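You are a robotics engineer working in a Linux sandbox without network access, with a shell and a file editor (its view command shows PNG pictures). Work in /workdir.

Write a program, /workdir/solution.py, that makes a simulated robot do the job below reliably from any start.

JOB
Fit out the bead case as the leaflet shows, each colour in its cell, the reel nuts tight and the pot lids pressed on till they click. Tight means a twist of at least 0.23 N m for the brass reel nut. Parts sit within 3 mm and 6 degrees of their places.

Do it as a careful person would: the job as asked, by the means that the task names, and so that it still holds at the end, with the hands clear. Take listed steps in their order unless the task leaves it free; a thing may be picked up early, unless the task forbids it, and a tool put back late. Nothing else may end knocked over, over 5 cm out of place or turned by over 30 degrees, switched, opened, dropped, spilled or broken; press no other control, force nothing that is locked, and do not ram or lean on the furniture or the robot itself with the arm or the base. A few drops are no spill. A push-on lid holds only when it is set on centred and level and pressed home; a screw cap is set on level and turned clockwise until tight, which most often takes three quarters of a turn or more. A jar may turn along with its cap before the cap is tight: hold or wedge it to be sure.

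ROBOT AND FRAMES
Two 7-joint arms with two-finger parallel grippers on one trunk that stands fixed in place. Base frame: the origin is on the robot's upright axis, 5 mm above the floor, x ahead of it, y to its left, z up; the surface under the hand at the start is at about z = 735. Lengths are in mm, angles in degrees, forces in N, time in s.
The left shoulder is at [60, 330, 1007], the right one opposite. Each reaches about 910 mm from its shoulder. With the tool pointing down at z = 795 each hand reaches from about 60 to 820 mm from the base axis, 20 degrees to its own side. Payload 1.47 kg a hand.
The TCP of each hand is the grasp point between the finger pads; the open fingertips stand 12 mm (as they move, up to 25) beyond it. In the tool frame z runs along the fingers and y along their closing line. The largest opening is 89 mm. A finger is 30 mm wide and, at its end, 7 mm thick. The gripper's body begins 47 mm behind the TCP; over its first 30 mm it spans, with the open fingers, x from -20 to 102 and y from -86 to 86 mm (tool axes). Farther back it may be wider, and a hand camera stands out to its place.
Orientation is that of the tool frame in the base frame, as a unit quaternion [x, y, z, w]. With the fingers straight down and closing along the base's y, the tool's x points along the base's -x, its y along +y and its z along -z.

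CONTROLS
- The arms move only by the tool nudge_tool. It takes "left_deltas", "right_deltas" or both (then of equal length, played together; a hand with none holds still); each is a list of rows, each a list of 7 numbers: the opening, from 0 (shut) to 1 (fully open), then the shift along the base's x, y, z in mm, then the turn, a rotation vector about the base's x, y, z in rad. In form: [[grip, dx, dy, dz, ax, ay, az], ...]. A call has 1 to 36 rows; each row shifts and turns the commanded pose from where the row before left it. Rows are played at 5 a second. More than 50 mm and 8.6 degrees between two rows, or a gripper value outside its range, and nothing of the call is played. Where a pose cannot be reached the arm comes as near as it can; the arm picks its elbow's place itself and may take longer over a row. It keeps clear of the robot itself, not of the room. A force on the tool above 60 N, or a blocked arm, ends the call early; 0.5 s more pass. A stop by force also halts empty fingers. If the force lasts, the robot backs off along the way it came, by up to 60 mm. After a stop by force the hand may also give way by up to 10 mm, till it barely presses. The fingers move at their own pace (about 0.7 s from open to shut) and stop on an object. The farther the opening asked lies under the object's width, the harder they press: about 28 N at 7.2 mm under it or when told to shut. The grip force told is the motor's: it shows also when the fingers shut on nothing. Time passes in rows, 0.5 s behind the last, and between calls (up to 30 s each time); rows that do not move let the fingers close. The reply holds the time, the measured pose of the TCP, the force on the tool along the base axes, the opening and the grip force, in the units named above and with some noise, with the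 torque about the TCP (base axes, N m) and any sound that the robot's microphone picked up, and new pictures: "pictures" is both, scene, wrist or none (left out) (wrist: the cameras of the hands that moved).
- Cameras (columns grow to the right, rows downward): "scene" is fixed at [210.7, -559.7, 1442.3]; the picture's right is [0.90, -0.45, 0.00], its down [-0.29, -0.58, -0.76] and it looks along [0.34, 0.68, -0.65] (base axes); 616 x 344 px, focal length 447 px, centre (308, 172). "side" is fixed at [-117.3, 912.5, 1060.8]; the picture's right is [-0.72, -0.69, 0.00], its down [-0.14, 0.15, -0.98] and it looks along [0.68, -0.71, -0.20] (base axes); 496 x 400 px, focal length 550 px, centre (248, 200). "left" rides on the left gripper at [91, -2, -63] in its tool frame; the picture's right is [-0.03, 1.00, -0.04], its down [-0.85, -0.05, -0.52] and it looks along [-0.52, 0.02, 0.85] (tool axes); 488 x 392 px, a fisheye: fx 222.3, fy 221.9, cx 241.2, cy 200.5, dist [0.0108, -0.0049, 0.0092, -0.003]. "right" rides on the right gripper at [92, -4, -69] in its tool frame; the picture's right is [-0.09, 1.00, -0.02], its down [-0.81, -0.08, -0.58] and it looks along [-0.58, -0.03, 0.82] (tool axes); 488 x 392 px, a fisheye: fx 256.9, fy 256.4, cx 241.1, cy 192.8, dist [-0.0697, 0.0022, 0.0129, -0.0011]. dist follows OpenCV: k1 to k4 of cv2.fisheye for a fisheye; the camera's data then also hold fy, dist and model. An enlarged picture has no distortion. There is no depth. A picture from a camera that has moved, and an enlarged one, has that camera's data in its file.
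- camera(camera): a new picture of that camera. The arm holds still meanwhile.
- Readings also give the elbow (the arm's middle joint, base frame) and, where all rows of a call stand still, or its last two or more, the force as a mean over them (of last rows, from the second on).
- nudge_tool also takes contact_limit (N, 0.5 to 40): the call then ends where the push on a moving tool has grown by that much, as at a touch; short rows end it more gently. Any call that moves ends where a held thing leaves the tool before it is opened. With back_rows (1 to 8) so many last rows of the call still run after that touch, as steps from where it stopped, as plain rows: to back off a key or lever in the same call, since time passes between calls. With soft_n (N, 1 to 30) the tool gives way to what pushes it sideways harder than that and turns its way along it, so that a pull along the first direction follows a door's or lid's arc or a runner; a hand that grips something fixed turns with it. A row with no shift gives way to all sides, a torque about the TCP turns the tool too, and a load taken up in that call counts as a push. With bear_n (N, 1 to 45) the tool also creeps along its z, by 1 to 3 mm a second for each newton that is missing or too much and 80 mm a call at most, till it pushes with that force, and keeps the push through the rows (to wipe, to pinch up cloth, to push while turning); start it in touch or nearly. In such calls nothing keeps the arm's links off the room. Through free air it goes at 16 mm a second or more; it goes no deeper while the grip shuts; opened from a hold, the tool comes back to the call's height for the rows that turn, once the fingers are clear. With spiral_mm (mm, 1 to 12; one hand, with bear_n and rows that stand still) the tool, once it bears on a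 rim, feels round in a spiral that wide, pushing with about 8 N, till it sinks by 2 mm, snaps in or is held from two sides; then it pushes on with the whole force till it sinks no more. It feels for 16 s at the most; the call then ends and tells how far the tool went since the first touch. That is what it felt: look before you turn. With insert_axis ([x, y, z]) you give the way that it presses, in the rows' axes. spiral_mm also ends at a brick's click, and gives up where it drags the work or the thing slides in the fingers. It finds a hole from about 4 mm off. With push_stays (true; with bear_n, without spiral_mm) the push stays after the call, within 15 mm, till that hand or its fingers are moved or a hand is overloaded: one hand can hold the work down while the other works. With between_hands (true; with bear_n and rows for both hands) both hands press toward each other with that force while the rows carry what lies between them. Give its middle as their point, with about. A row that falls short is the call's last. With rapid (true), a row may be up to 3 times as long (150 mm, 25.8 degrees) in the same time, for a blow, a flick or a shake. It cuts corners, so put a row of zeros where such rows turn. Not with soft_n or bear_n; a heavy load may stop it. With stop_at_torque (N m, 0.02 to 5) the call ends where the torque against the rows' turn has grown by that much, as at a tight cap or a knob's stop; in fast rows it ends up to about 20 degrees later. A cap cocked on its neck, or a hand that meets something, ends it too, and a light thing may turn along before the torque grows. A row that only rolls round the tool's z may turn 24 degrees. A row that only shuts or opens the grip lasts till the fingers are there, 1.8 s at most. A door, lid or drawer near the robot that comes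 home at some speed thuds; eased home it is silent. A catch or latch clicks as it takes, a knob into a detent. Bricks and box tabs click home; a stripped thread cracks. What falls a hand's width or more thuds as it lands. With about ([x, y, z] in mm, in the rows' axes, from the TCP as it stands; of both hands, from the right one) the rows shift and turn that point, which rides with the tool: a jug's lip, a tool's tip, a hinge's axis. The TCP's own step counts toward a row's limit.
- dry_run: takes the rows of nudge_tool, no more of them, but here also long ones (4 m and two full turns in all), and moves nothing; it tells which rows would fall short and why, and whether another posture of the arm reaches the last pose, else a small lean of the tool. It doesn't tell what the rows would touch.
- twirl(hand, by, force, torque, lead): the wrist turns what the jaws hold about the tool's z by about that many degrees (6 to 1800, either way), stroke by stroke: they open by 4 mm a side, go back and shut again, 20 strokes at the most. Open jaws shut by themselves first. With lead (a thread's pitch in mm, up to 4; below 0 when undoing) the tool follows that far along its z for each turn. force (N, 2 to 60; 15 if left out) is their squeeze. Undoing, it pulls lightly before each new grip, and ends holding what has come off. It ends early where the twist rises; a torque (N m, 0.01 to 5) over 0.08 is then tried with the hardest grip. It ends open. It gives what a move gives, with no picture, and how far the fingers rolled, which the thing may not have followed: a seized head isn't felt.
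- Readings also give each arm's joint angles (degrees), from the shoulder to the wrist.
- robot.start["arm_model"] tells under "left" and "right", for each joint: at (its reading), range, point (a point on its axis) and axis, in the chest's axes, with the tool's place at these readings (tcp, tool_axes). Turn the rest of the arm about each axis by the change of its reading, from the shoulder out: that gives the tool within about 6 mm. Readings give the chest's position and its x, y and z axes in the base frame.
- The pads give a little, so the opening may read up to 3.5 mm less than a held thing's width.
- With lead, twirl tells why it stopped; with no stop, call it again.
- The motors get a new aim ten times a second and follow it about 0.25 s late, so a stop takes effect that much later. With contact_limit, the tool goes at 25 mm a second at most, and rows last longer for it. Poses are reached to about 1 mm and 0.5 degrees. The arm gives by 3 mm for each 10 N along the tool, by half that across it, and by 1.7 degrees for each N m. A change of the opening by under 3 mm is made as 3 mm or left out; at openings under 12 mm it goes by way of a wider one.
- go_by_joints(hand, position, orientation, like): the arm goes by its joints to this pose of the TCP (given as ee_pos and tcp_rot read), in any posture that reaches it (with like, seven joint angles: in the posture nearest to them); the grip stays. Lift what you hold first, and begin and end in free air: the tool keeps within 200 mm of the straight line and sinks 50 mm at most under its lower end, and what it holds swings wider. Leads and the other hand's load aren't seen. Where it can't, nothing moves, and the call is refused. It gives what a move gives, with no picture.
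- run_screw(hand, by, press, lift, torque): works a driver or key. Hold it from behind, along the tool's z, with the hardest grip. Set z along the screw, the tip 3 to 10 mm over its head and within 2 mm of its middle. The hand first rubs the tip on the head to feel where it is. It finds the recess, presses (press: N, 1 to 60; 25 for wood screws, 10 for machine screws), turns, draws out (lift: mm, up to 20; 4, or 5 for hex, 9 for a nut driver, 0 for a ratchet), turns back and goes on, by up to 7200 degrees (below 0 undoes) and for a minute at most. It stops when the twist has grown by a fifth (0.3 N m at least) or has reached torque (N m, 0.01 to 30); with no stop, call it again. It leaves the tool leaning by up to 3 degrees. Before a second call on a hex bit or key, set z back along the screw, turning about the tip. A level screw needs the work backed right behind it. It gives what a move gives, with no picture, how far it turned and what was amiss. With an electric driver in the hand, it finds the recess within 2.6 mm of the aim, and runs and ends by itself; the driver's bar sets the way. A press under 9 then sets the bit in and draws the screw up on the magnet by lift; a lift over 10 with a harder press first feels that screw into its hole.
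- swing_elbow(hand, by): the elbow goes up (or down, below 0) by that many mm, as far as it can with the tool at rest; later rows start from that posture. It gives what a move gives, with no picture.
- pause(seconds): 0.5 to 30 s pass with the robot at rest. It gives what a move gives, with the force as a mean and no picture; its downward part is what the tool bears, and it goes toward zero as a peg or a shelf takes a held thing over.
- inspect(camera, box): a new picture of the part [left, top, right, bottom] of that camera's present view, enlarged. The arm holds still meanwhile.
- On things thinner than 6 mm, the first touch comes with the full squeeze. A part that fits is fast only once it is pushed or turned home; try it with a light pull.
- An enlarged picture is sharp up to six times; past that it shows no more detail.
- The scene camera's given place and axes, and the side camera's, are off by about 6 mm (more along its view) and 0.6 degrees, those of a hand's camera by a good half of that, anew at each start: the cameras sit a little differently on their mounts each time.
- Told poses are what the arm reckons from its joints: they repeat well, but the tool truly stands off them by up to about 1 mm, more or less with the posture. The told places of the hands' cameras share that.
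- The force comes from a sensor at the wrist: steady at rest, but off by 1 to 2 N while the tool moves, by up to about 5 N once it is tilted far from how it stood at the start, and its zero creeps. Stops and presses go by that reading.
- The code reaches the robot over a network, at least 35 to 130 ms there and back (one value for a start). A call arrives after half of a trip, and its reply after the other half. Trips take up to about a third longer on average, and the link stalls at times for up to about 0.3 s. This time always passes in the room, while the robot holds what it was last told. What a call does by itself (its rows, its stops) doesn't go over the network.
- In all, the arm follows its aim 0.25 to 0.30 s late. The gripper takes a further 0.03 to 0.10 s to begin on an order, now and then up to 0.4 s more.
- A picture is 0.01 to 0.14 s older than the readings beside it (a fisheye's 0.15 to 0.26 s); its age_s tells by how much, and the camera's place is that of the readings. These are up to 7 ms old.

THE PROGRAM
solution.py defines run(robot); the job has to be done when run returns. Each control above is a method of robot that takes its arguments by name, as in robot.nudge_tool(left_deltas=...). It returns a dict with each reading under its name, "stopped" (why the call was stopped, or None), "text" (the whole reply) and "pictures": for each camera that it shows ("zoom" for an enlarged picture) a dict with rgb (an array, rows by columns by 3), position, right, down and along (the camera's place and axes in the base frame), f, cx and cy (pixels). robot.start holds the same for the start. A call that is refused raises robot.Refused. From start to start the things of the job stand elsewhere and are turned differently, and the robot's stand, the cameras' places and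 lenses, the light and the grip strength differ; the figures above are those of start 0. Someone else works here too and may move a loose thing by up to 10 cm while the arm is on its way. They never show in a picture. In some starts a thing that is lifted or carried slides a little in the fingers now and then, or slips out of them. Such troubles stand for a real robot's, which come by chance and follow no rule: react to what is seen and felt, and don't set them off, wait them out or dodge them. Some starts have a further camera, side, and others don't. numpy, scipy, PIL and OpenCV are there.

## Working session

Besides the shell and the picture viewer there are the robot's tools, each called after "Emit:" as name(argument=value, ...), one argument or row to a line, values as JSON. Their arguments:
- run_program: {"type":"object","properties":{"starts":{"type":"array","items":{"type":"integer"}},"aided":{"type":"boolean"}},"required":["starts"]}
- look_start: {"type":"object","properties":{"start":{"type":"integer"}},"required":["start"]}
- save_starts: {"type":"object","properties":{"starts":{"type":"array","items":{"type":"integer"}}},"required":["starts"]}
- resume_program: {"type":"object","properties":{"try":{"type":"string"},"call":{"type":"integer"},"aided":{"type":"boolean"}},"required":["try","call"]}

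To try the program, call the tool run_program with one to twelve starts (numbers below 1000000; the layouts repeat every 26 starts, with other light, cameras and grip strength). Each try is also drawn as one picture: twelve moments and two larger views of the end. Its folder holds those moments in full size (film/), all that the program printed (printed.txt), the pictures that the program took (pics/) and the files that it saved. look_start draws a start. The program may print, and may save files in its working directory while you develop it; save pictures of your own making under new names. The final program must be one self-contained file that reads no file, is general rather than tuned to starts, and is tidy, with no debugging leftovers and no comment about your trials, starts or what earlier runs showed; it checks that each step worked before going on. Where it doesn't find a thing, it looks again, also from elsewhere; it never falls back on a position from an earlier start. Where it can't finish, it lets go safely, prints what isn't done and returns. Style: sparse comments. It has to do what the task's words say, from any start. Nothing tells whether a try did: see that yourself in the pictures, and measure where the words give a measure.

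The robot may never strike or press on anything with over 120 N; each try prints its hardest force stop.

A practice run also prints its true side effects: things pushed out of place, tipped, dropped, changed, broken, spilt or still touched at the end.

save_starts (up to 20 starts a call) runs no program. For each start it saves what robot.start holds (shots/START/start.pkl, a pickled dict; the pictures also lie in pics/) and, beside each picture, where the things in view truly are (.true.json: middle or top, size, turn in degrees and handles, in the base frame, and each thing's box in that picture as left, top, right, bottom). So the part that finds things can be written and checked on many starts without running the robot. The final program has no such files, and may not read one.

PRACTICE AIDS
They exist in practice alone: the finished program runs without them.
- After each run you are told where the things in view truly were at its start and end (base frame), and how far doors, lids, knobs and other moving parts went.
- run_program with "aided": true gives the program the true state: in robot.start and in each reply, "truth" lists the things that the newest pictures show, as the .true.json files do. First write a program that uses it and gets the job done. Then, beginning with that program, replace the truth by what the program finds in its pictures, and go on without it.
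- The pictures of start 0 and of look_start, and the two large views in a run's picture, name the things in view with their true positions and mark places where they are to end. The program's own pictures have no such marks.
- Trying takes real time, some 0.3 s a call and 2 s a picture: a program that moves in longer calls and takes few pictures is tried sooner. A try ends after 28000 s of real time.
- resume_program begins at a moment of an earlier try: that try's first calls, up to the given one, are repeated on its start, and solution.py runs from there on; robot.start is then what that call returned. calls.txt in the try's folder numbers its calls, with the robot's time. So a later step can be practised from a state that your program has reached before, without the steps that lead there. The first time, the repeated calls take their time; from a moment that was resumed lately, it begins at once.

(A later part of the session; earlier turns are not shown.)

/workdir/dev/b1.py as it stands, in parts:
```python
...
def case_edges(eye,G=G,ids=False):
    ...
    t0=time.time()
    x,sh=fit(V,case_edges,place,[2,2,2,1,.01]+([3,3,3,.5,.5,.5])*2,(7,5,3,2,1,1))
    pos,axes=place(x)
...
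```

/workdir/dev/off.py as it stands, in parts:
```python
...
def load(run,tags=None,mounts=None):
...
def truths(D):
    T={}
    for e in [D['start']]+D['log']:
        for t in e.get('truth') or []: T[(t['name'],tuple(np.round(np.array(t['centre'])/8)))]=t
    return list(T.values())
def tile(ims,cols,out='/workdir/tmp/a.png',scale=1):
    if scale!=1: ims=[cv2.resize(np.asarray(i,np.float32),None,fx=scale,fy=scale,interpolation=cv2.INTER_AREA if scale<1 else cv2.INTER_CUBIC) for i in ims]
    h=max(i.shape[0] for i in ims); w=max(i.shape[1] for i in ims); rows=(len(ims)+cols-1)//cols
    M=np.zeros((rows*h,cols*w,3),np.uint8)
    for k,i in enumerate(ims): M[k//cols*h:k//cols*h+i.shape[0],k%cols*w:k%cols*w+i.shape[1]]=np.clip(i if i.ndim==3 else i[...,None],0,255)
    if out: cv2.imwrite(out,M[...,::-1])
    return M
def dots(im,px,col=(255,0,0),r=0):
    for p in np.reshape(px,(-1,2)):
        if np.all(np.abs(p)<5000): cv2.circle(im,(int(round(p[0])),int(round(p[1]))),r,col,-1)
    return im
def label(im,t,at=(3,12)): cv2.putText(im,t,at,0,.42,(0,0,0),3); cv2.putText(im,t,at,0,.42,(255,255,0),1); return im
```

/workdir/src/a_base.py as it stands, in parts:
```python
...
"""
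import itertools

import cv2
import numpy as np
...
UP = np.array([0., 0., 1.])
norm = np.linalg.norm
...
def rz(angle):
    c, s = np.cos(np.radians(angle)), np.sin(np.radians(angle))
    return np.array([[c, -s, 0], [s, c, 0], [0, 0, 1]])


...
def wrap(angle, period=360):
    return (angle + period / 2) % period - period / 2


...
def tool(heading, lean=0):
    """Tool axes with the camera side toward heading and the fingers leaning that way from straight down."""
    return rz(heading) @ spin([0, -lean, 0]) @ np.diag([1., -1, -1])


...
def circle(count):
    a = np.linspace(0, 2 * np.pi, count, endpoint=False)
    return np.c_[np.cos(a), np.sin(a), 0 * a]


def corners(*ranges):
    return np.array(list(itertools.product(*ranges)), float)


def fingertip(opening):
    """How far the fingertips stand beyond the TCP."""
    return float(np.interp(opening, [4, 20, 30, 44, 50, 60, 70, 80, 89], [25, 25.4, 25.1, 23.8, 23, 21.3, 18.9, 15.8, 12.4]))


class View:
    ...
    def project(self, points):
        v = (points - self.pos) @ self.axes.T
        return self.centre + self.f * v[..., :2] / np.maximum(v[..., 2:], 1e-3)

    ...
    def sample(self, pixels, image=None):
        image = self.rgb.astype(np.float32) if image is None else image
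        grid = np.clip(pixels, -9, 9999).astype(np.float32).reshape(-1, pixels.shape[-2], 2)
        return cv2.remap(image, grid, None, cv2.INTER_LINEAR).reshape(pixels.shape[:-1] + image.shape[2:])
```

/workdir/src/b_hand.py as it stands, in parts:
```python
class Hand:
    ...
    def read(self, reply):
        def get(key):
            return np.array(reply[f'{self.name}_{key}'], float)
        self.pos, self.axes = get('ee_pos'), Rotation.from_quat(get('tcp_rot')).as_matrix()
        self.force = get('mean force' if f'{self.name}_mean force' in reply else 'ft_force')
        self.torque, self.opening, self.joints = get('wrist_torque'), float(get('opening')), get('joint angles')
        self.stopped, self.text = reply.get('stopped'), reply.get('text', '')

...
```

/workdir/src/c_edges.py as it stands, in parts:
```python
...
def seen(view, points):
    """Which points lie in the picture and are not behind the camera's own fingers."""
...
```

```bash
cd /workdir && cat > tmp/z.py <<'E'
__name__='x'
exec(open('dev/b1.py').read())
cal=pickle.load(open('tmp/cal.pkl','rb'))
for s in [32]:
    c=cal[s]
    D,V=load(f'021_start{s}',['survey','case'],c); pos=c['pos']; axes=rz(c['yaw'])*c['scale']
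    V=[v for v in V if seen(v,pos+corners([-60,60],[-60,60],[20])).sum()>=4]
    ims=[]
    for v in V:
        y,sh=fit([v],case_edges,lambda y:(pos+y[:3],rz(y[3])@axes),[5,5,5,2],(5,3,2,1,1))
        st=D['start']; R0=Rotation.from_quat(st[v.hand+'_tcp_rot']).as_matrix(); lp=(st['pictures'][v.hand]['position']-np.array(st[v.hand+'_ee_pos']))@R0
        print(v.hand,v.tag,y,round(sh,2),(v.told[0]-v.tool[0])@v.tool[1]-lp,np.array(v.e['q']).round(),v.e['pic'].get('age_s'))
        if v.tag=='case':
            E=case_edges(np.linalg.solve(axes,v.pos-pos)); ims.append(dots(v.rgb.copy(),v.project(pos+E[:,:3]@axes.T),r=1))
    tile([ims[i] for i in (1,2,6,7,8,9)],3)
E
python tmp/z.py
```

```text
left survey [-1.92 -0.26  1.39 -0.23] 0.18 [ 0.11 -0.35 -0.09] [-18. -55.  16. 139.  15.  78.  -8.] 0.223
left survey [ 0.68 -1.72 -2.87  0.06] 0.34 [ 0.08 -0.35  0.  ] [-18. -49.  41. 127.  26.  78.  14.] 0.205
left survey [ 1.93  3.67  6.35 -0.32] 0.54 [ 0.21 -0.01  0.23] [-51. -19.  71. 110.  10.  50.  18.] 0.201
left survey [-0.07  3.82 10.56 -0.2 ] 0.62 [ 0.44 -0.21  0.02] [-42. -22.  41. 122.  19.  48.  -9.] 0.227
left case [-1.72  1.16  1.33 -0.18] 0.62 [-0.05  0.15  0.03] [   8.   33.   38.   88.  -21.   67. -108.] 0.219
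left case [ 0.04 -2.67 -1.95  0.17] 0.67 [ 0.22 -0.4   0.06] [  8.  10.  34.  98.  -5.  74. -55.] 0.216
left case [ 1.19  1.59 -2.83 -0.07] 0.69 [ 0.22 -0.06 -0.09] [ 20.  30.  23.  87. -12.  66.   7.] 0.229
left case [-1.9  -1.71  6.05 -0.41] 0.76 [ 0.33 -0.22  0.15] [ 12.   1.  26. 129.  -0.  20.   0.] 0.221
left case [-0.18  1.2  -3.76  0.08] 0.5 [-0.11 -0.1  -0.21] [14.  9. 25. 98. -4. 74. 62.] 0.224
left case [-0.82 -0.23  2.33 -0.1 ] 0.38 [ 0.16 -0.11  0.  ] [ 26.  28.  16.  88.  -8.  64. 126.] 0.227
right survey [ 1.11  2.14 -2.5  -0.01] 0.35 [-0.31  0.12  0.03] [-19. -55.  16. 139.  16.  79.  -9.] 0.199
right survey [ 0.66  1.15 -1.47  0.17] 0.63 [0.01 0.32 0.01] [-18. -49.  41. 127.  26.  78.  14.] 0.211
right survey [ 3.45  5.89 -6.76 -0.31] 0.58 [0.08 0.24 0.32] [-43. -22.  41. 122.  20.  48. -10.] 0.197
right survey [-3.84 -0.68 -0.41 -0.74] 0.17 [-0.14  0.3   0.08] [-46. -12.  23. 117.  20.  50. -31.] 0.209
right case [ 0.79  0.32 -0.63  0.4 ] 0.59 [-0.02  0.35  0.08] [-104.  -46.  111.   89.   44.   75.   95.] 0.208
right case [-0.82 -0.67 -1.58  0.16] 0.68 [ 0.01 -0.07 -0.34] [-91. -22. 105.  97.  22.  78.  43.] 0.191
right case [ 0.69 -0.24  0.99  0.12] 0.59 [-0.04  0.04 -0.03] [-111.  -32.  127.   96.   27.   66.  -17.] 0.218
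right case [-0.93 -2.37 -1.06  0.12] 0.64 [ 0.13  0.29 -0.11] [-103.   21.  128.  142.  -38.   25.   27.] 0.186
right case [ 1.8  -0.78  0.95  0.38] 0.7 [-0.13  0.13  0.02] [-37.  26.  79.  96. -26.  80. -41.] 0.186
right case [ 1.01 -0.24 -0.35  0.18] 0.71 [-0.04  0.35  0.01] [-24.  49.  72.  89. -47.  77. -94.] 0.213
```

View /workdir/tmp/a.png

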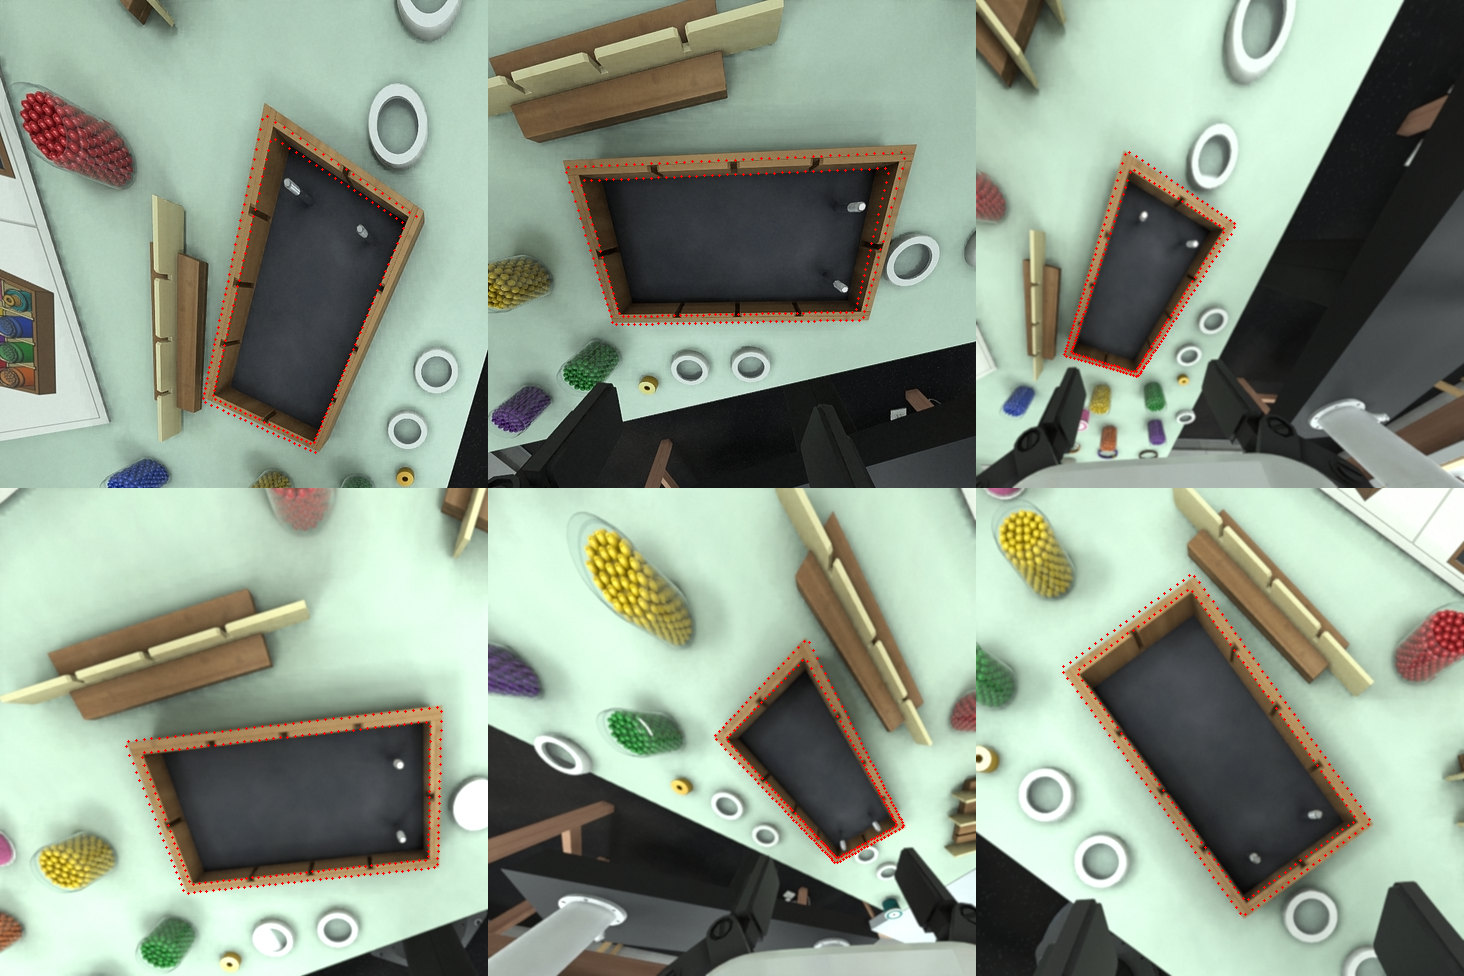

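```bash
cd /workdir && sed -i 's/(7,5,3,2,1,1))/(12,10,8,6,5,4,3,2,1,1))/; s/^    print(.    .,{str/    if 0: print("",{str/' dev/b1.py && python dev/b1.py
```

```text
26 22 0.71 [-0.36  0.04  0.31  0.22] -0.21 [-2.14 -3.35  2.07  0.08 -0.03 -0.25] [ 0.88 -0.14 -2.2   0.27  0.25  0.05] 2.1 single-view sd [0.27 0.43 0.28 0.06]
53 24 0.66 [-1.28  0.49  0.57 -0.19] -0.73 [ 3.51  5.23  0.3   0.55  0.43 -0.01] [ 0.73  0.89 -1.48 -0.24 -0.01  0.11] 1.8 single-view sd [0.27 0.4  0.22 0.05]
28 25 0.68 [-0.07 -0.29 -1.13  0.15] -0.1 [ 0.75 -0.79 -5.94 -0.12 -0.02  0.07] [ 0.84  2.51 -0.06 -0.28  0.16 -0.23] 1.8 single-view sd [0.2  0.28 0.48 0.06]
55 23 0.66 [ 0.12 -0.03 -2.26 -0.11] -0.05 [-1.48 -1.27  4.77 -0.08  0.33  0.07] [-1.41  3.14 -0.02 -0.16 -0.34  0.27] 1.7 single-view sd [0.26 0.42 0.46 0.04]
30 24 0.61 [ 0.69 -0.6  -1.38  0.04] -0.2 [-0.36  1.73  1.37 -0.14  0.13  0.13] [-1.93  1.67  2.86  0.22  0.15 -0.13] 1.7 single-view sd [0.32 0.56 0.32 0.08]
31 24 0.57 [ 0.79  0.13 -0.54 -0.37] -0.32 [-2.04 -1.85  7.08 -0.03  0.03 -0.11] [ 0.5   4.47 -5.81 -0.05 -0.16  0.21] 2.1 single-view sd [0.66 0.73 0.33 0.05]
32 25 0.66 [-0.09 -0.59 -0.33 -0.49] -0.28 [-2.26  2.61 10.06  0.38 -0.15 -0.08] [-3.12  0.76 -5.02 -0.16 -0.42 -0.08] 2.1 single-view sd [0.52 0.31 0.18 0.05]
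33 25 0.51 [0.53 0.02 1.17 0.21] -0.41 [2.34 4.21 9.05 1.22 0.05 0.15] [ 0.36 -0.76 -1.88  0.08  0.03  0.02] 1.8 single-view sd [0.49 0.43 1.01 0.16]
34 24 0.69 [-0.46 -0.07 -1.91 -0.47] -0.3 [ 0.8  -1.22 -0.52  0.17  0.24  0.07] [ 2.97  0.69  6.5  -0.1  -0.02  0.25] 1.9 single-view sd [0.22 0.33 0.42 0.04]
35 23 0.63 [ 0.97 -0.98  0.14 -0.33] -0.05 [ 0.72 -1.5   0.56  0.   -0.02 -0.1 ] [-0.18  1.12  2.94  0.03 -0.08  0.02] 1.7 single-view sd [0.26 0.28 0.26 0.02]
36 24 0.67 [ 0.02  1.15 -0.08  0.4 ] -0.53 [-1.93  1.28  4.34  0.04  0.27  0.17] [ 2.04  0.81  4.13 -0.29  0.18  0.21] 1.9 single-view sd [0.14 0.2  0.28 0.04]
37 24 0.71 [-1.38  0.96 -1.16  0.26] -0.09 [-4.23 -1.12  4.75 -0.11 -0.64  0.03] [-0.01 -2.57 -3.79  0.04  0.2   0.02] 1.8 single-view sd [0.31 0.34 0.4  0.04]
```

```bash
cd /workdir && cat > tmp/z.py <<'E'
exec(open('dev/off.py').read())
cal=pickle.load(open('tmp/cal.pkl','rb'))
s=35
D,V=load(f'021_start{s}',['f'],cal[s])
ims=[]
for v in [V[i] for i in (0,1,4,7,8,9)]:
    p,R,o=v.tool; t=fingertip(o); im=(255*(v.rgb/255)**.6).astype(np.uint8)
    for sg in (-1,1):
        dots(im,v.project(p+corners([-15,15],[sg*o/2,sg*(o/2+7)],[t,t-42])@R.T),r=2)
    ims.append(im); print(o,v.f)
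tile(ims,3)
E
python tmp/z.py
```

```text
88.7 473.9
88.7 523.6
30.0 559.4
88.7 545.4
88.7 603.5
30.4 623.7
```

View /workdir/tmp/a.png

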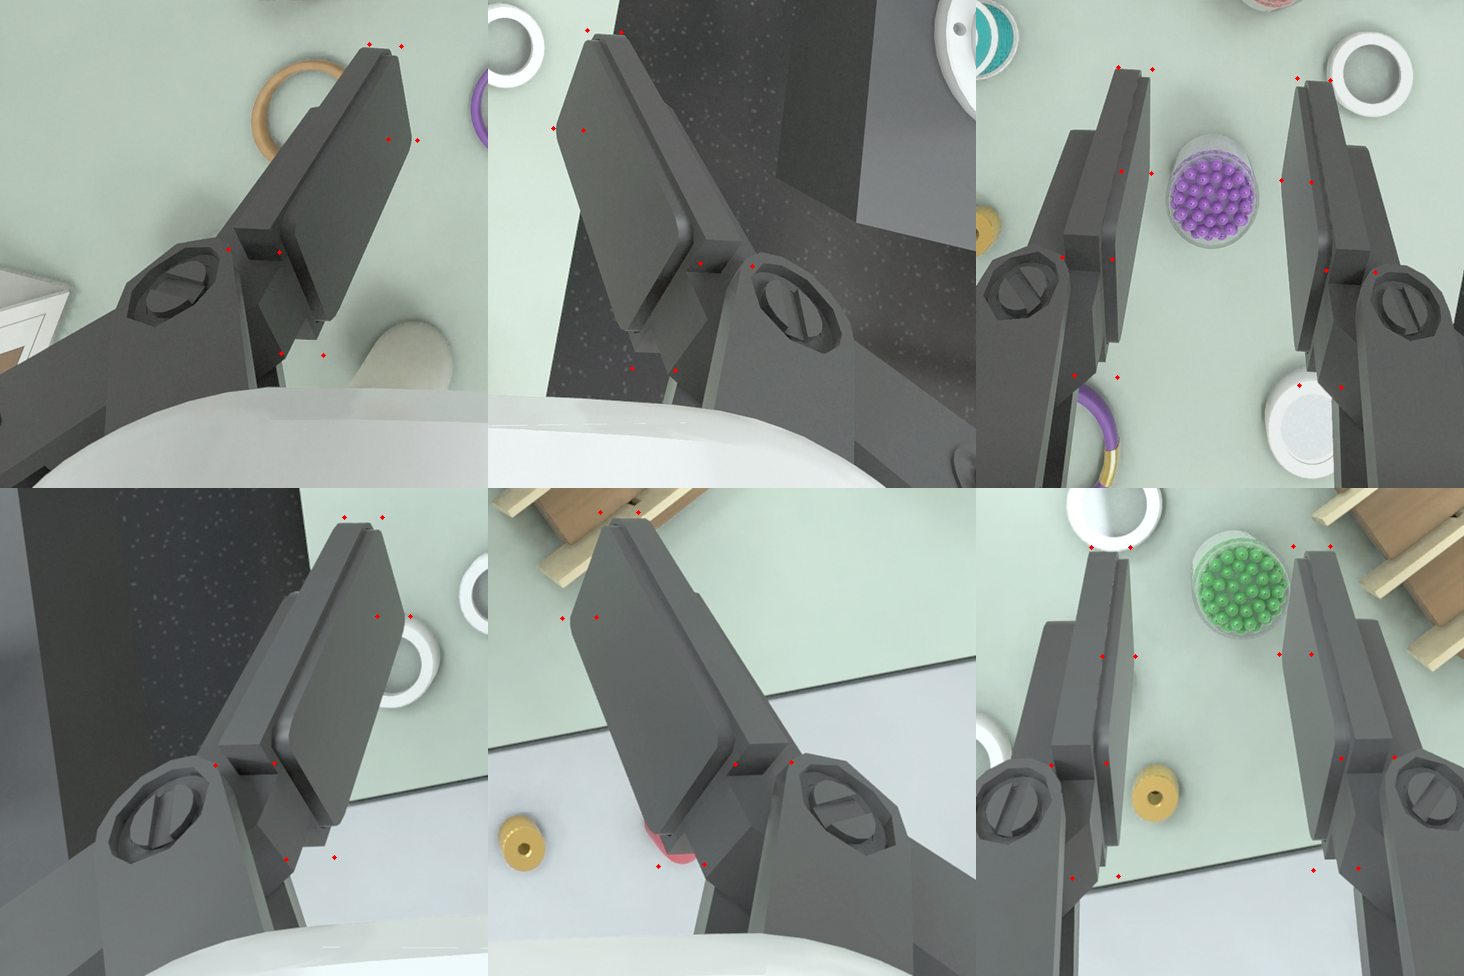

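```bash
cd /workdir && cat > tmp/z.py <<'E'
exec(open('dev/off.py').read())
cal=pickle.load(open('tmp/cal.pkl','rb'))
S={}; ims=[]
for s in [26,53,28,55,30,31,32,34,35,36,37]:
    c=cal[s]; D,V=load(f'021_start{s}',['survey'],c); k=c['scale']; z=c['pos'][2]
    for t in truths(D):
        n=t['name']; P=np.r_[t['centre'][:2],t['foot_top_z'][1]]
        if 'case' in n: pts={'rim':c['pos']+k*corners([-90,-30,30,90],[-59,59],[36.4])@rz(c['yaw']).T,'felt':c['pos']+k*corners([-60,0,40],[-10,10],[7])@rz(c['yaw']).T}
        elif 'lid' in n: pts={'lid':P+19.5*k*circle(16)}
        elif 'reel' in n: pts={n:P+16.5*k*circle(16),'reelwhite':P+8.5*k*circle(16)}
        elif 'pot' in n: pts={n:np.r_[P[:2],z+45*k]+np.vstack([r*circle(20) for r in (4,8,12)])}
        else: pts={'div':P+corners(np.linspace(-45,45,12),np.arange(-3,3.1,.5),[0])@rz(t['yaw']).T}
        best=None
        for v in V:
            for a,p in pts.items():
                if seen(v,p).all() and norm((P-v.pos)[:2])<330:
                    col=v.sample(v.project(p))/v.white
                    if a=='div':
                        col=np.median(col.reshape(12,-1,3),0); col=col[(col[:,0]*1.5-col[:,2]).argmax()]
                    else: col=np.median(col,0)
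                    S.setdefault(a,[]).append(col)
        if 'long' in n or ('short' in n and t['foot_top_z'][0]<z+2):
            vs=sorted([v for v in V if seen(v,P+corners([-100,100],[0],[0])@rz(t['yaw']).T).all()],key=lambda v:norm(v.pos-P))
            for v in vs[:1]+vs[-1:]:
                g=P+corners(np.arange(-140,140,.75),np.arange(-22,22,.75),[0])@rz(t['yaw']).T
                ims.append(v.sample(v.project(g.reshape(374,-1,3))).transpose(1,0,2))
for a,c in sorted(S.items()):
    c=np.array(c); h=cv2.cvtColor(c[None].astype(np.float32),cv2.COLOR_RGB2HSV)[0]; hh=h[:,0] if np.ptp(h[:,0])<200 else wrap(h[:,0])
    q=[1,10,50,90,99]
    print(f'{a:16s}',len(c),'hue',np.percentile(hh,q).round(),'sat',np.percentile(h[:,1],q),'val',np.percentile(h[:,2],q),'R/G',np.percentile(c[:,0]/c[:,1],[1,50,99]),'B/G',np.percentile(c[:,2]/c[:,1],[1,50,99]))
tile(ims,4)
E
python tmp/z.py
```

```text
blue bead pot    46 hue [228. 229. 231. 232. 233.] sat [0.64 0.67 0.71 0.76 0.77] val [0.49 0.58 0.68 0.8  0.85] R/G [0.61 0.73 0.82] B/G [2.23 2.53 2.74]
div              163 hue [20. 25. 32. 39. 46.] sat [0.12 0.21 0.25 0.27 0.3 ] val [0.99 1.08 1.19 1.41 1.52] R/G [1.04 1.13 1.22] B/G [0.8  0.85 0.94]
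felt             65 hue [230. 257. 267. 278. 290.] sat [0.09 0.1  0.13 0.16 0.18] val [0.28 0.31 0.37 0.45 0.5 ] R/G [0.97 1.06 1.13] B/G [1.1  1.14 1.21]
green bead pot   56 hue [120. 122. 126. 129. 131.] sat [0.48 0.51 0.56 0.61 0.64] val [0.37 0.4  0.5  0.57 0.62] R/G [0.36 0.44 0.52] B/G [0.44 0.5  0.56]
lid              126 hue [-113.  -95.  -55.  -38.  -29.] sat [0.03 0.06 0.09 0.14 0.14] val [1.08 1.14 1.27 1.47 1.56] R/G [1.01 1.08 1.13] B/G [1.01 1.07 1.17]
orange bead pot  57 hue [13. 14. 19. 22. 23.] sat [0.66 0.72 0.79 0.86 0.89] val [0.66 0.72 0.84 0.97 1.  ] R/G [1.98 2.16 2.43] B/G [0.26 0.47 0.7 ]
pink cord reel   53 hue [318. 325. 334. 338. 341.] sat [0.36 0.41 0.45 0.49 0.51] val [0.98 1.09 1.15 1.35 1.43] R/G [1.56 1.83 2.04] B/G [1.22 1.37 1.5 ]
purple bead pot  49 hue [270. 274. 277. 279. 280.] sat [0.55 0.58 0.62 0.67 0.67] val [0.46 0.51 0.62 0.69 0.72] R/G [1.78 1.97 2.34] B/G [2.25 2.65 3.06]
red bead pot     45 hue [-11. -10.  -3.   2.   3.] sat [0.66 0.67 0.74 0.78 0.8 ] val [0.5  0.57 0.68 0.78 0.82] R/G [2.88 3.71 5.09] B/G [0.87 1.13 1.54]
reelwhite        103 hue [-115.  -89.  -47.  -27.   -9.] sat [0.02 0.05 0.09 0.12 0.14] val [1.01 1.14 1.25 1.41 1.52] R/G [1.01 1.08 1.13] B/G [1.   1.07 1.17]
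rim              28 hue [16. 19. 22. 29. 30.] sat [0.4  0.43 0.48 0.52 0.55] val [0.75 0.8  0.85 1.08 1.09] R/G [1.34 1.42 1.49] B/G [0.63 0.75 0.84]
teal cord reel   44 hue [178. 187. 193. 195. 197.] sat [0.47 0.57 0.63 0.67 0.69] val [0.6  0.66 0.76 0.86 0.89] R/G [0.33 0.43 0.59] B/G [0.98 1.14 1.2 ]
yellow bead pot  44 hue [39. 40. 43. 46. 47.] sat [0.7  0.75 0.79 0.87 0.88] val [0.7  0.73 0.82 0.98 1.07] R/G [1.21 1.28 1.39] B/G [0.15 0.27 0.38]
```

View /workdir/tmp/a.png

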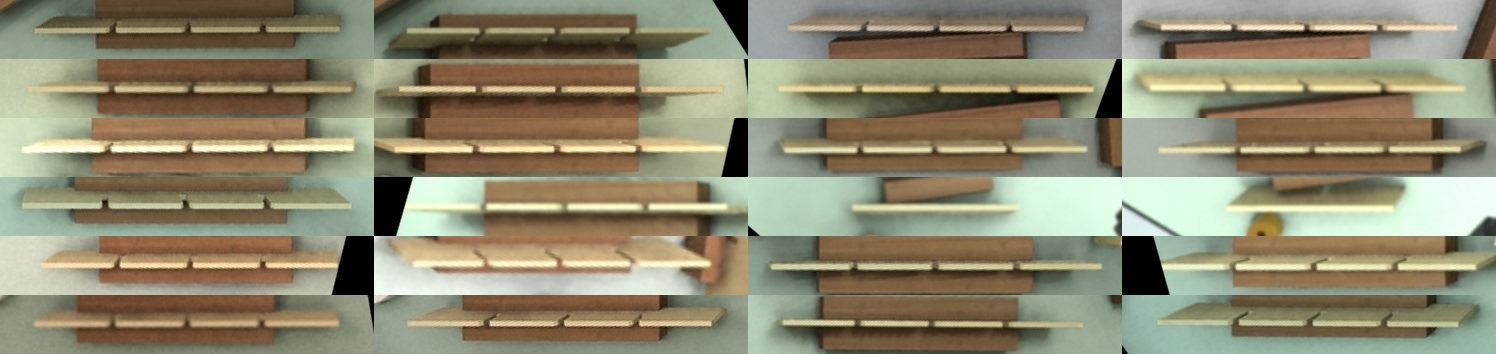

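```bash
cd /workdir && cat > src/d_find.py <<'E'


RIM, FLOOR, PITCH, POST_TIP = 36.4, 7., 56.7, 53.9
RADIUS = {'reel': 22., 'nut': 11., 'pot': 22., 'lid': 22.8}
HALF_LENGTH = {'long divider': 114.7, 'short divider': 58.}
HEIGHT = {'reel': 33.3, 'nut': 12., 'pot': 52.8, 'lid': 10.8, 'long divider': 29.4, 'short divider': 29.4}
BEADS_TOP, THICKNESS, STAND_FOOT = 43., 3.7, 4.6


def blend(views, points):
    """The colours at these points as a mean over the views, with the table's colour as white."""
    total, weights = np.zeros(points.shape, np.float32), np.full(points.shape[:-1], 1e-4, np.float32)
    for view in views:
        pixels, rays = view.project(points), points - view.pos
        inside = np.minimum(pixels - 1, np.array(view.rgb.shape[1::-1]) - 2 - pixels).min(-1)
        weight = np.clip(inside / 40, 0, 1) * (rays[..., 2] / norm(rays, axis=-1)) ** 4
        weight[weight > 0] *= seen(view, points[weight > 0])
        total += weight[..., None] * (view.sample(pixels) / view.white - 1)
        weights += weight
    return 1 + total / weights[..., None]


def level(middle, half, step):
    x, y = (np.arange(-int(h / step), int(h / step) + 1) * step for h in np.broadcast_to(half, 2))
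    return middle + corners(x, y, [0]).reshape(len(x), len(y), 3)


def hsv(colours):
    colours = np.asarray(colours, np.float32)
    return np.moveaxis(cv2.cvtColor(colours.reshape(-1, 1, 3), cv2.COLOR_RGB2HSV).reshape(colours.shape), -1, 0)


def ramp(value, zero, one):
    return np.clip((value - zero) / (one - zero), 0, 1)


def correlate(image, pattern, mask, noise):
    """Normalised correlation; contrast below noise counts for little."""
    image, mask = image.astype(np.float32), mask / mask.sum()
    pattern = pattern - (pattern * mask).sum()
    pattern = pattern / np.sqrt((pattern ** 2 * mask).sum())
    variance = cv2.filter2D(image ** 2, -1, mask) - cv2.filter2D(image, -1, mask) ** 2
    return cv2.filter2D(image, -1, pattern * mask) / np.sqrt(np.maximum(variance, 0) + noise ** 2)


def peaks(score, count, gap):
    score, found = score.copy(), []
    for _ in range(count):
        i, j = np.unravel_index(score.argmax(), score.shape)
        found.append(((i, j), float(score[i, j])))
        cv2.circle(score, (int(j), int(i)), int(gap), -1, -1)
    return found


def round_score(kind, image, step):
    """How much each spot of a level picture looks like the top of this kind of part; step is in nominal mm."""
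    r = norm(level(0 * UP, RADIUS[kind] + 6, step), axis=2)
    hue, saturation, value = hsv(image)

    def mean(feature, low, high):
        band = ((r >= low) & (r < high)).astype(float)
        return cv2.filter2D(feature.astype(np.float32), -1, band / band.sum())

    def band(low, high):
        return ramp(r, low - 0.8, low + 0.8) * ramp(r, high + 0.8, high - 0.8)
    if kind == 'lid':
        score = correlate(image.min(2), band(16, 22.3) + 0.3 * (r < 16), (r > 13) & (r < 26), 0.03)
        return score * ramp(mean(saturation, 0, 21), 0.3, 0.2)
    if kind == 'reel':
        score = correlate(image.min(2), band(3.5, 12.8) + band(20.2, 22), r < 22, 0.04)
        return score * ramp(mean(saturation, 14, 19), 0.15, 0.3)
    if kind == 'nut':
        score = correlate(image[..., 0] + image[..., 1] - 2 * image[..., 2], band(3.3, 11), r < 15, 0.08)
        return score * ramp(mean(abs(hue - 42) < 22, 5, 10), 0.5, 0.85)
    grain = abs(value - cv2.GaussianBlur(value, (0, 0), 2.5 / step)) / (value + 0.1)
    score = correlate(saturation, band(-9, 20), r < 27, 0.05)
    return score * ramp(mean(saturation, 0, 15), 0.3, 0.45) * ramp(mean(grain, 0, 13), 0.015, 0.04)


def spot_round(kind, views, middle, half, scale, count):
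    """The likeliest places of such parts standing on the level of middle: (foot, score, colour)."""
    rise, step = scale * (BEADS_TOP if kind == 'pot' else HEIGHT[kind]) * UP, 1.25
    points = level(middle + rise, half, step)
    image = blend(views, points)
    low, high = {'reel': (14.5, 18.5), 'pot': (0, 14)}.get(kind, (5, 10))
    spots = []
    for at, score in peaks(round_score(kind, image, step / scale), count, 1.8 * RADIUS[kind] / step):
        r = norm(points - points[at], axis=2) / scale
        spots.append((points[at] - rise, score, np.median(image[(r > low) & (r < high)], axis=0)))
    return spots


def spot_dividers(kinds, views, middle, half, scale, yaws=range(180)):
    """The likeliest place of each divider, long before short: (foot, score, yaw)."""
    rise, step = scale * HEIGHT[kinds[0]] * UP, 1.5
    points = level(middle + rise, half, step)
    red, green, blue = np.moveaxis(blend(views, points), 2, 0)
    ridge = cv2.morphologyEx(red + green - blue, cv2.MORPH_TOPHAT, cv2.getStructuringElement(cv2.MORPH_ELLIPSE, (7, 7)))
    ridge = ramp(ridge, 0, 0.35) * ramp(red / (green + 0.01), 1.36, 1.24) * ramp(blue / (green + 0.01), 0.99, 0.92)
    spots = []
    for kind in kinds:
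        length = scale * HALF_LENGTH[kind]
        offsets, best = level(0 * UP, length + 14, step), (-1,)
        for yaw in yaws:
            along, across, _ = np.moveaxis(abs(offsets @ rz(yaw)), 2, 0)
            top, beyond = ramp(across, 2.5, 0.5) * (along < length), (across < 3) & (abs(along - length - 8) < 5)
            score = cv2.filter2D(ridge, -1, (top - beyond) / top.sum())
            at = np.unravel_index(score.argmax(), score.shape)
            best = max(best, (float(score[at]), at, yaw))
        score, at, yaw = best
        spots.append((points[at] - rise, score, yaw))
        ridge[(abs((points - points[at]) @ rz(yaw)) < [length + 10, 12, 1]).all(2)] = 0
    return spots


def spot_case(views, middle, half):
    """The case's rough place, from its dark lining inside the brown rim: (rim's middle, score, yaw)."""
    points, offsets = level(middle, half, 4), level(0 * UP, 160, 4)
    image = blend(views, points)
    dark, brown = ramp(image.max(2), 0.75, 0.45), ramp(image[..., 0] - image[..., 2], 0.05, 0.25)
    best = (-9,)
    for yaw in range(0, 180, 3):
        out = (abs(offsets @ rz(yaw))[..., :2] - [124, 65]).max(2)
        lining, rim, around = out < -18, abs(out + 5) < 6, abs(out - 14) < 5
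        score = (cv2.filter2D(dark, -1, lining / lining.sum() - around / around.sum()) +
                 cv2.filter2D(brown, -1, rim / rim.sum() - lining / lining.sum()))
        at = np.unravel_index(score.argmax(), score.shape)
        best = max(best, (float(score[at]) / 2, at, yaw))
    return points[best[1]], best[0], best[2]
E
cat > dev/b2.py <<'E'
exec(open('/workdir/dev/off.py').read())
cal=pickle.load(open('/workdir/tmp/cal.pkl','rb'))
out={}
for s in [26,53,28,55,30,31,32,34,35,36,37]:
    c=cal[s]; k=c['scale']; z=c['pos'][2]; t0=time.time()
    D,V=load(f'021_start{s}',['survey']); T=truths(D)
    p,sc,yaw=spot_case(V,np.array([580,0,775]),(380,700)); print(s,'case',(p-c['pos'])[:2].round(),round(sc,2),round(wrap(yaw-c['yaw'],180),1),end=' | ')
    D,V=load(f'021_start{s}',['survey'],c); out[s]={}
    def err(p,kind): return int(min([norm(p[:2]-t['centre'][:2]) for t in T if t['name'].endswith(kind)]+[99]))
    for p,sc,yaw in spot_dividers(['long divider']+['short divider']*4,V,np.array([580,0,z+3]),(380,700),k,range(0,180,2)): print(f'{sc:.2f}/{err(p,"divider")}',end=' ')
    for kind,n in [('pot',6),('reel',2),('lid',6),('nut',3)]:
        print('|',kind,end=' ')
        out[s][kind]=spot_round(kind,V,np.array([580,0,z]),(380,700),k,n+2)
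        for p,sc,col in out[s][kind]: e=err(p,kind); print(f'{sc:.2f}'+(f'/{e}' if e<30 else f'@{p[1]:.0f}' if kind=='nut' else ''),end=' ')
    print(round(time.time()-t0),flush=True)
pickle.dump(out,open('/workdir/tmp/spots.pkl','wb'))
E
timeout 550 python dev/b2.py
```

```text
26 case [-5. -0.] 0.87 -0.2 | 0.90/0 0.97/0 0.95/0 0.94/2 0.76/99 | pot 0.94/0 0.94/0 0.94/0 0.94/0 0.93/1 0.91/0 0.59 0.58 | reel 0.90/0 0.88/0 0.39 0.38 | lid 0.87 0.85/0 0.82/0 0.78/1 0.78 0.76 0.62 0.59 | nut 0.94@-285 0.93@-405 0.87@188 0.66@282 0.53@395 50
53 case [1. 4.] 0.78 -1.8 | 0.78/3 0.96/2 0.95/3 0.94/2 0.43/99 | pot 0.94/1 0.94/1 0.94/1 0.94/2 0.93/1 0.91/1 0.47 0.41 | reel 0.88/1 0.88/1 0.44 0.33 | lid 0.82 0.82/1 0.81/1 0.80 0.77/2 0.77 0.61 0.60 | nut 0.92@-92 0.91@-394 0.90@66 0.55@338 0.53@165 53
28 case [4. 2.] 0.83 -0.2 | 0.77/1 0.93/2 0.92/2 0.88/1 0.78/99 | pot 0.94/1 0.94/1 0.94/2 0.92/0 0.92/1 0.91/1 0.75 0.49 | reel 0.91/1 0.85/2 0.36 0.35 | lid 0.85 0.79 0.77 0.76/1 0.75/1 0.74/0 0.61 0.60 | nut 0.89@-154 0.88@-412 0.83@-161 0.47@-681 0.47@-495 48
55 case [ 1. -4.] 0.87 1.1 | 0.74/0 0.97/0 0.97/1 0.97/1 0.60/99 | pot 0.94/0 0.92/0 0.92/0 0.91/1 0.88/0 0.50/0 0.37 0.32 | reel 0.88/0 0.88/0 0.43 0.42 | lid 0.79 0.78 0.78/0 0.77 0.71/0 0.69/0 0.61 0.60 | nut 0.91@11 0.88@-8 0.87@-616 0.76@700 0.59@641 49
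30 case [6. 9.] 0.75 1.0 | 0.76/2 0.97/0 0.96/1 0.91/0 0.78/99 | pot 0.94/0 0.93/1 0.93/1 0.92/0 0.92/0 0.91/0 0.46 0.39 | reel 0.91/1 0.87/0 0.45 0.40 | lid 0.83/0 0.83/0 0.82 0.79 0.79/0 0.79 0.61 0.58 | nut 0.94@270 0.92@-124 0.91@-521 0.47@-609 0.46@-609 51
31 case [-1. -3.] 0.86 0.4 | 0.89/1 0.98/1 0.97/2 0.95/2 0.80/99 | pot 0.94/1 0.93/0 0.89/0 0.89/0 0.46/1 0.46 0.46/0 0.43 | reel 0.89/1 0.85/0 0.35 0.34 | lid 0.86/0 0.85/1 0.85 0.84 0.83 0.82/0 0.61 0.60 | nut 0.92@-336 0.90@-556 0.90@181 0.73@700 0.51@-658 52
32 case [ -1. -12.] 0.8 0.5 | 0.73/0 0.97/1 0.96/2 0.93/1 0.81/99 | pot 0.94/1 0.94/2 0.94/1 0.92/0 0.92/2 0.89/1 0.60 0.58 | reel 0.85/1 0.85/0 0.41 0.33 | lid 0.79/1 0.79 0.77/0 0.75 0.75 0.74/0 0.64 0.62 | nut 0.91@130 0.90@-459 0.90@-524 0.47@-145 0.46@18 51
34 case [-7.  4.] 0.8 2.5 | 0.77/2 0.96/1 0.95/1 0.93/0 0.82/99 | pot 0.94/0 0.93/1 0.91/0 0.90/1 0.90/1 0.68/1 0.57 0.53 | reel 0.89/0 0.85/0 0.40 0.35 | lid 0.83 0.82 0.75/0 0.75 0.69/0 0.66/1 0.61 0.59 | nut 0.91@-310 0.89@398 0.87@-575 0.64@-656 0.61@-700 53
35 case [0. 3.] 0.79 2.3 | 0.92/2 0.99/1 0.98/0 0.98/0 0.83/99 | pot 0.94/0 0.93/1 0.93/1 0.92/1 0.92/1 0.91/1 0.58 0.57 | reel 0.90/1 0.89/0 0.43 0.38 | lid 0.88 0.82/1 0.82/1 0.81/1 0.81 0.78 0.61 0.61 | nut 0.93@352 0.93@-369 0.92@-466 0.49@-589 0.48@-678 43
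36 case [2. 2.] 0.9 -0.4 | 0.90/3 0.98/2 0.98/2 0.98/2 0.85/99 | pot 0.93/0 0.93/1 0.92/1 0.91/2 0.89/2 0.89/2 0.64 0.64 | reel 0.87/0 0.86/0 0.59 0.34 | lid 0.82 0.82/0 0.82/1 0.81 0.79 0.79/1 0.60 0.48 | nut 0.92@-74 0.90@538 0.87@-340 0.56@444 0.49@272 48
37 case [ -2. -10.] 0.88 -0.3 | 0.86/1 0.96/2 0.93/3 0.92/0 0.47/99 | pot 0.94/2 0.94/2 0.93/2 0.93/1 0.93/2 0.91/1 0.62 0.37 | reel 0.86/1 0.85/2 0.46 0.35 | lid 0.83 0.82 0.82/2 0.81 0.81/1 0.77/1 0.63 0.60 | nut 0.93@-299 0.91@-221 0.87@-375 0.53@-700 0.46@-510 48
```

```bash
cd /workdir && python - <<'E'
s=open('src/d_find.py').read()
a=s.index("def blend"); b=s.index("def level")
s=s[:a]+'''def blend(views, grid):
    """The colours at a grid of points as a mean over the views, with the table's colour as white."""
    total, weights = np.zeros(grid.shape, np.float32), np.full(grid.shape[:2], 1e-4, np.float32)
    for view in views:
        coarse = grid[::4, ::4]
        rays = coarse - view.pos
        weight = ndimage.uniform_filter(seen(view, coarse) * 1., 5) * 2 - 1
        weight = np.maximum(weight, 0) ** 2 * (rays[..., 2] / norm(rays, axis=2)) ** 4
        for box in ndimage.find_objects((weight > 1e-3) * 1):
            part = tuple(slice(4 * b.start, 4 * b.stop) for b in box)
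            fine = cv2.resize(weight[box], grid[part].shape[1::-1])
            total[part] += fine[..., None] * (view.sample(view.project(grid[part])) / view.white - 1)
            weights[part] += fine
    return 1 + total / weights[..., None]


'''+s[b:]
open('src/d_find.py','w').write(s)
s=open('src/a_base.py').read()
s=s.replace("""    return np.array(list(itertools.product(*ranges)), float)""","""    return np.stack(np.meshgrid(*ranges, indexing='ij'), -1).reshape(-1, len(ranges)).astype(float)""").replace("import itertools\n\n","")
open('src/a_base.py','w').write(s)
E
cat > tmp/z.py <<'E'
exec(open('/workdir/dev/off.py').read())
cal=pickle.load(open('/workdir/tmp/cal.pkl','rb')); sp=pickle.load(open('tmp/spots.pkl','rb'))
ims=[]
for s in [26,28,55,31,32,34,36]:
    c=cal[s]; k=c['scale']; z=c['pos'][2]; t0=time.time()
    D,V=load(f'021_start{s}',['survey'],c)
    def crop(p,h,t,half=40): ims.append(label(np.clip(blend(V,level(p+h*k*UP,half,half/58))*165,0,255).astype(np.uint8),t))
    d=spot_dividers(['long divider']+['short divider']*4,V,np.array([580,0,z+3]),(380,700),k,range(0,180,2)); print(time.time()-t0,d[4])
    crop(d[4][0],29.4,f'{s} d {d[4][1]:.2f}',80)
    for kind,idx,h in [('pot',[4,5,6],43),('lid',[4,5,6,7],10.8),('nut',[0,1,2,3],12)]:
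        for i in idx: p,sc,_=sp[s][kind][i]; crop(p,h,f'{kind} {sc:.2f} {p[1]:.0f}',25 if kind=='nut' else 40)
tile(ims,12)
E
python tmp/z.py
```

```text
10.586101055145264 (array([776.5 , 139.5 , 738.31]), 0.7595643401145935, 92)
9.031567335128784 (array([814.  , -13.5 , 748.87]), 0.7832741737365723, 100)
9.326498746871948 (array([ 773.5 , -336.  ,  733.74]), 0.5957133173942566, 78)
11.240921258926392 (array([ 860.5 , -204.  ,  746.46]), 0.8033872246742249, 82)
9.71640944480896 (array([ 832.  , -261.  ,  738.67]), 0.8143951892852783, 78)
11.50298810005188 (array([944.5 , -57.  , 732.09]), 0.821561872959137, 84)
10.893457889556885 (array([907.  , 147.  , 742.92]), 0.8495010137557983, 96)
```

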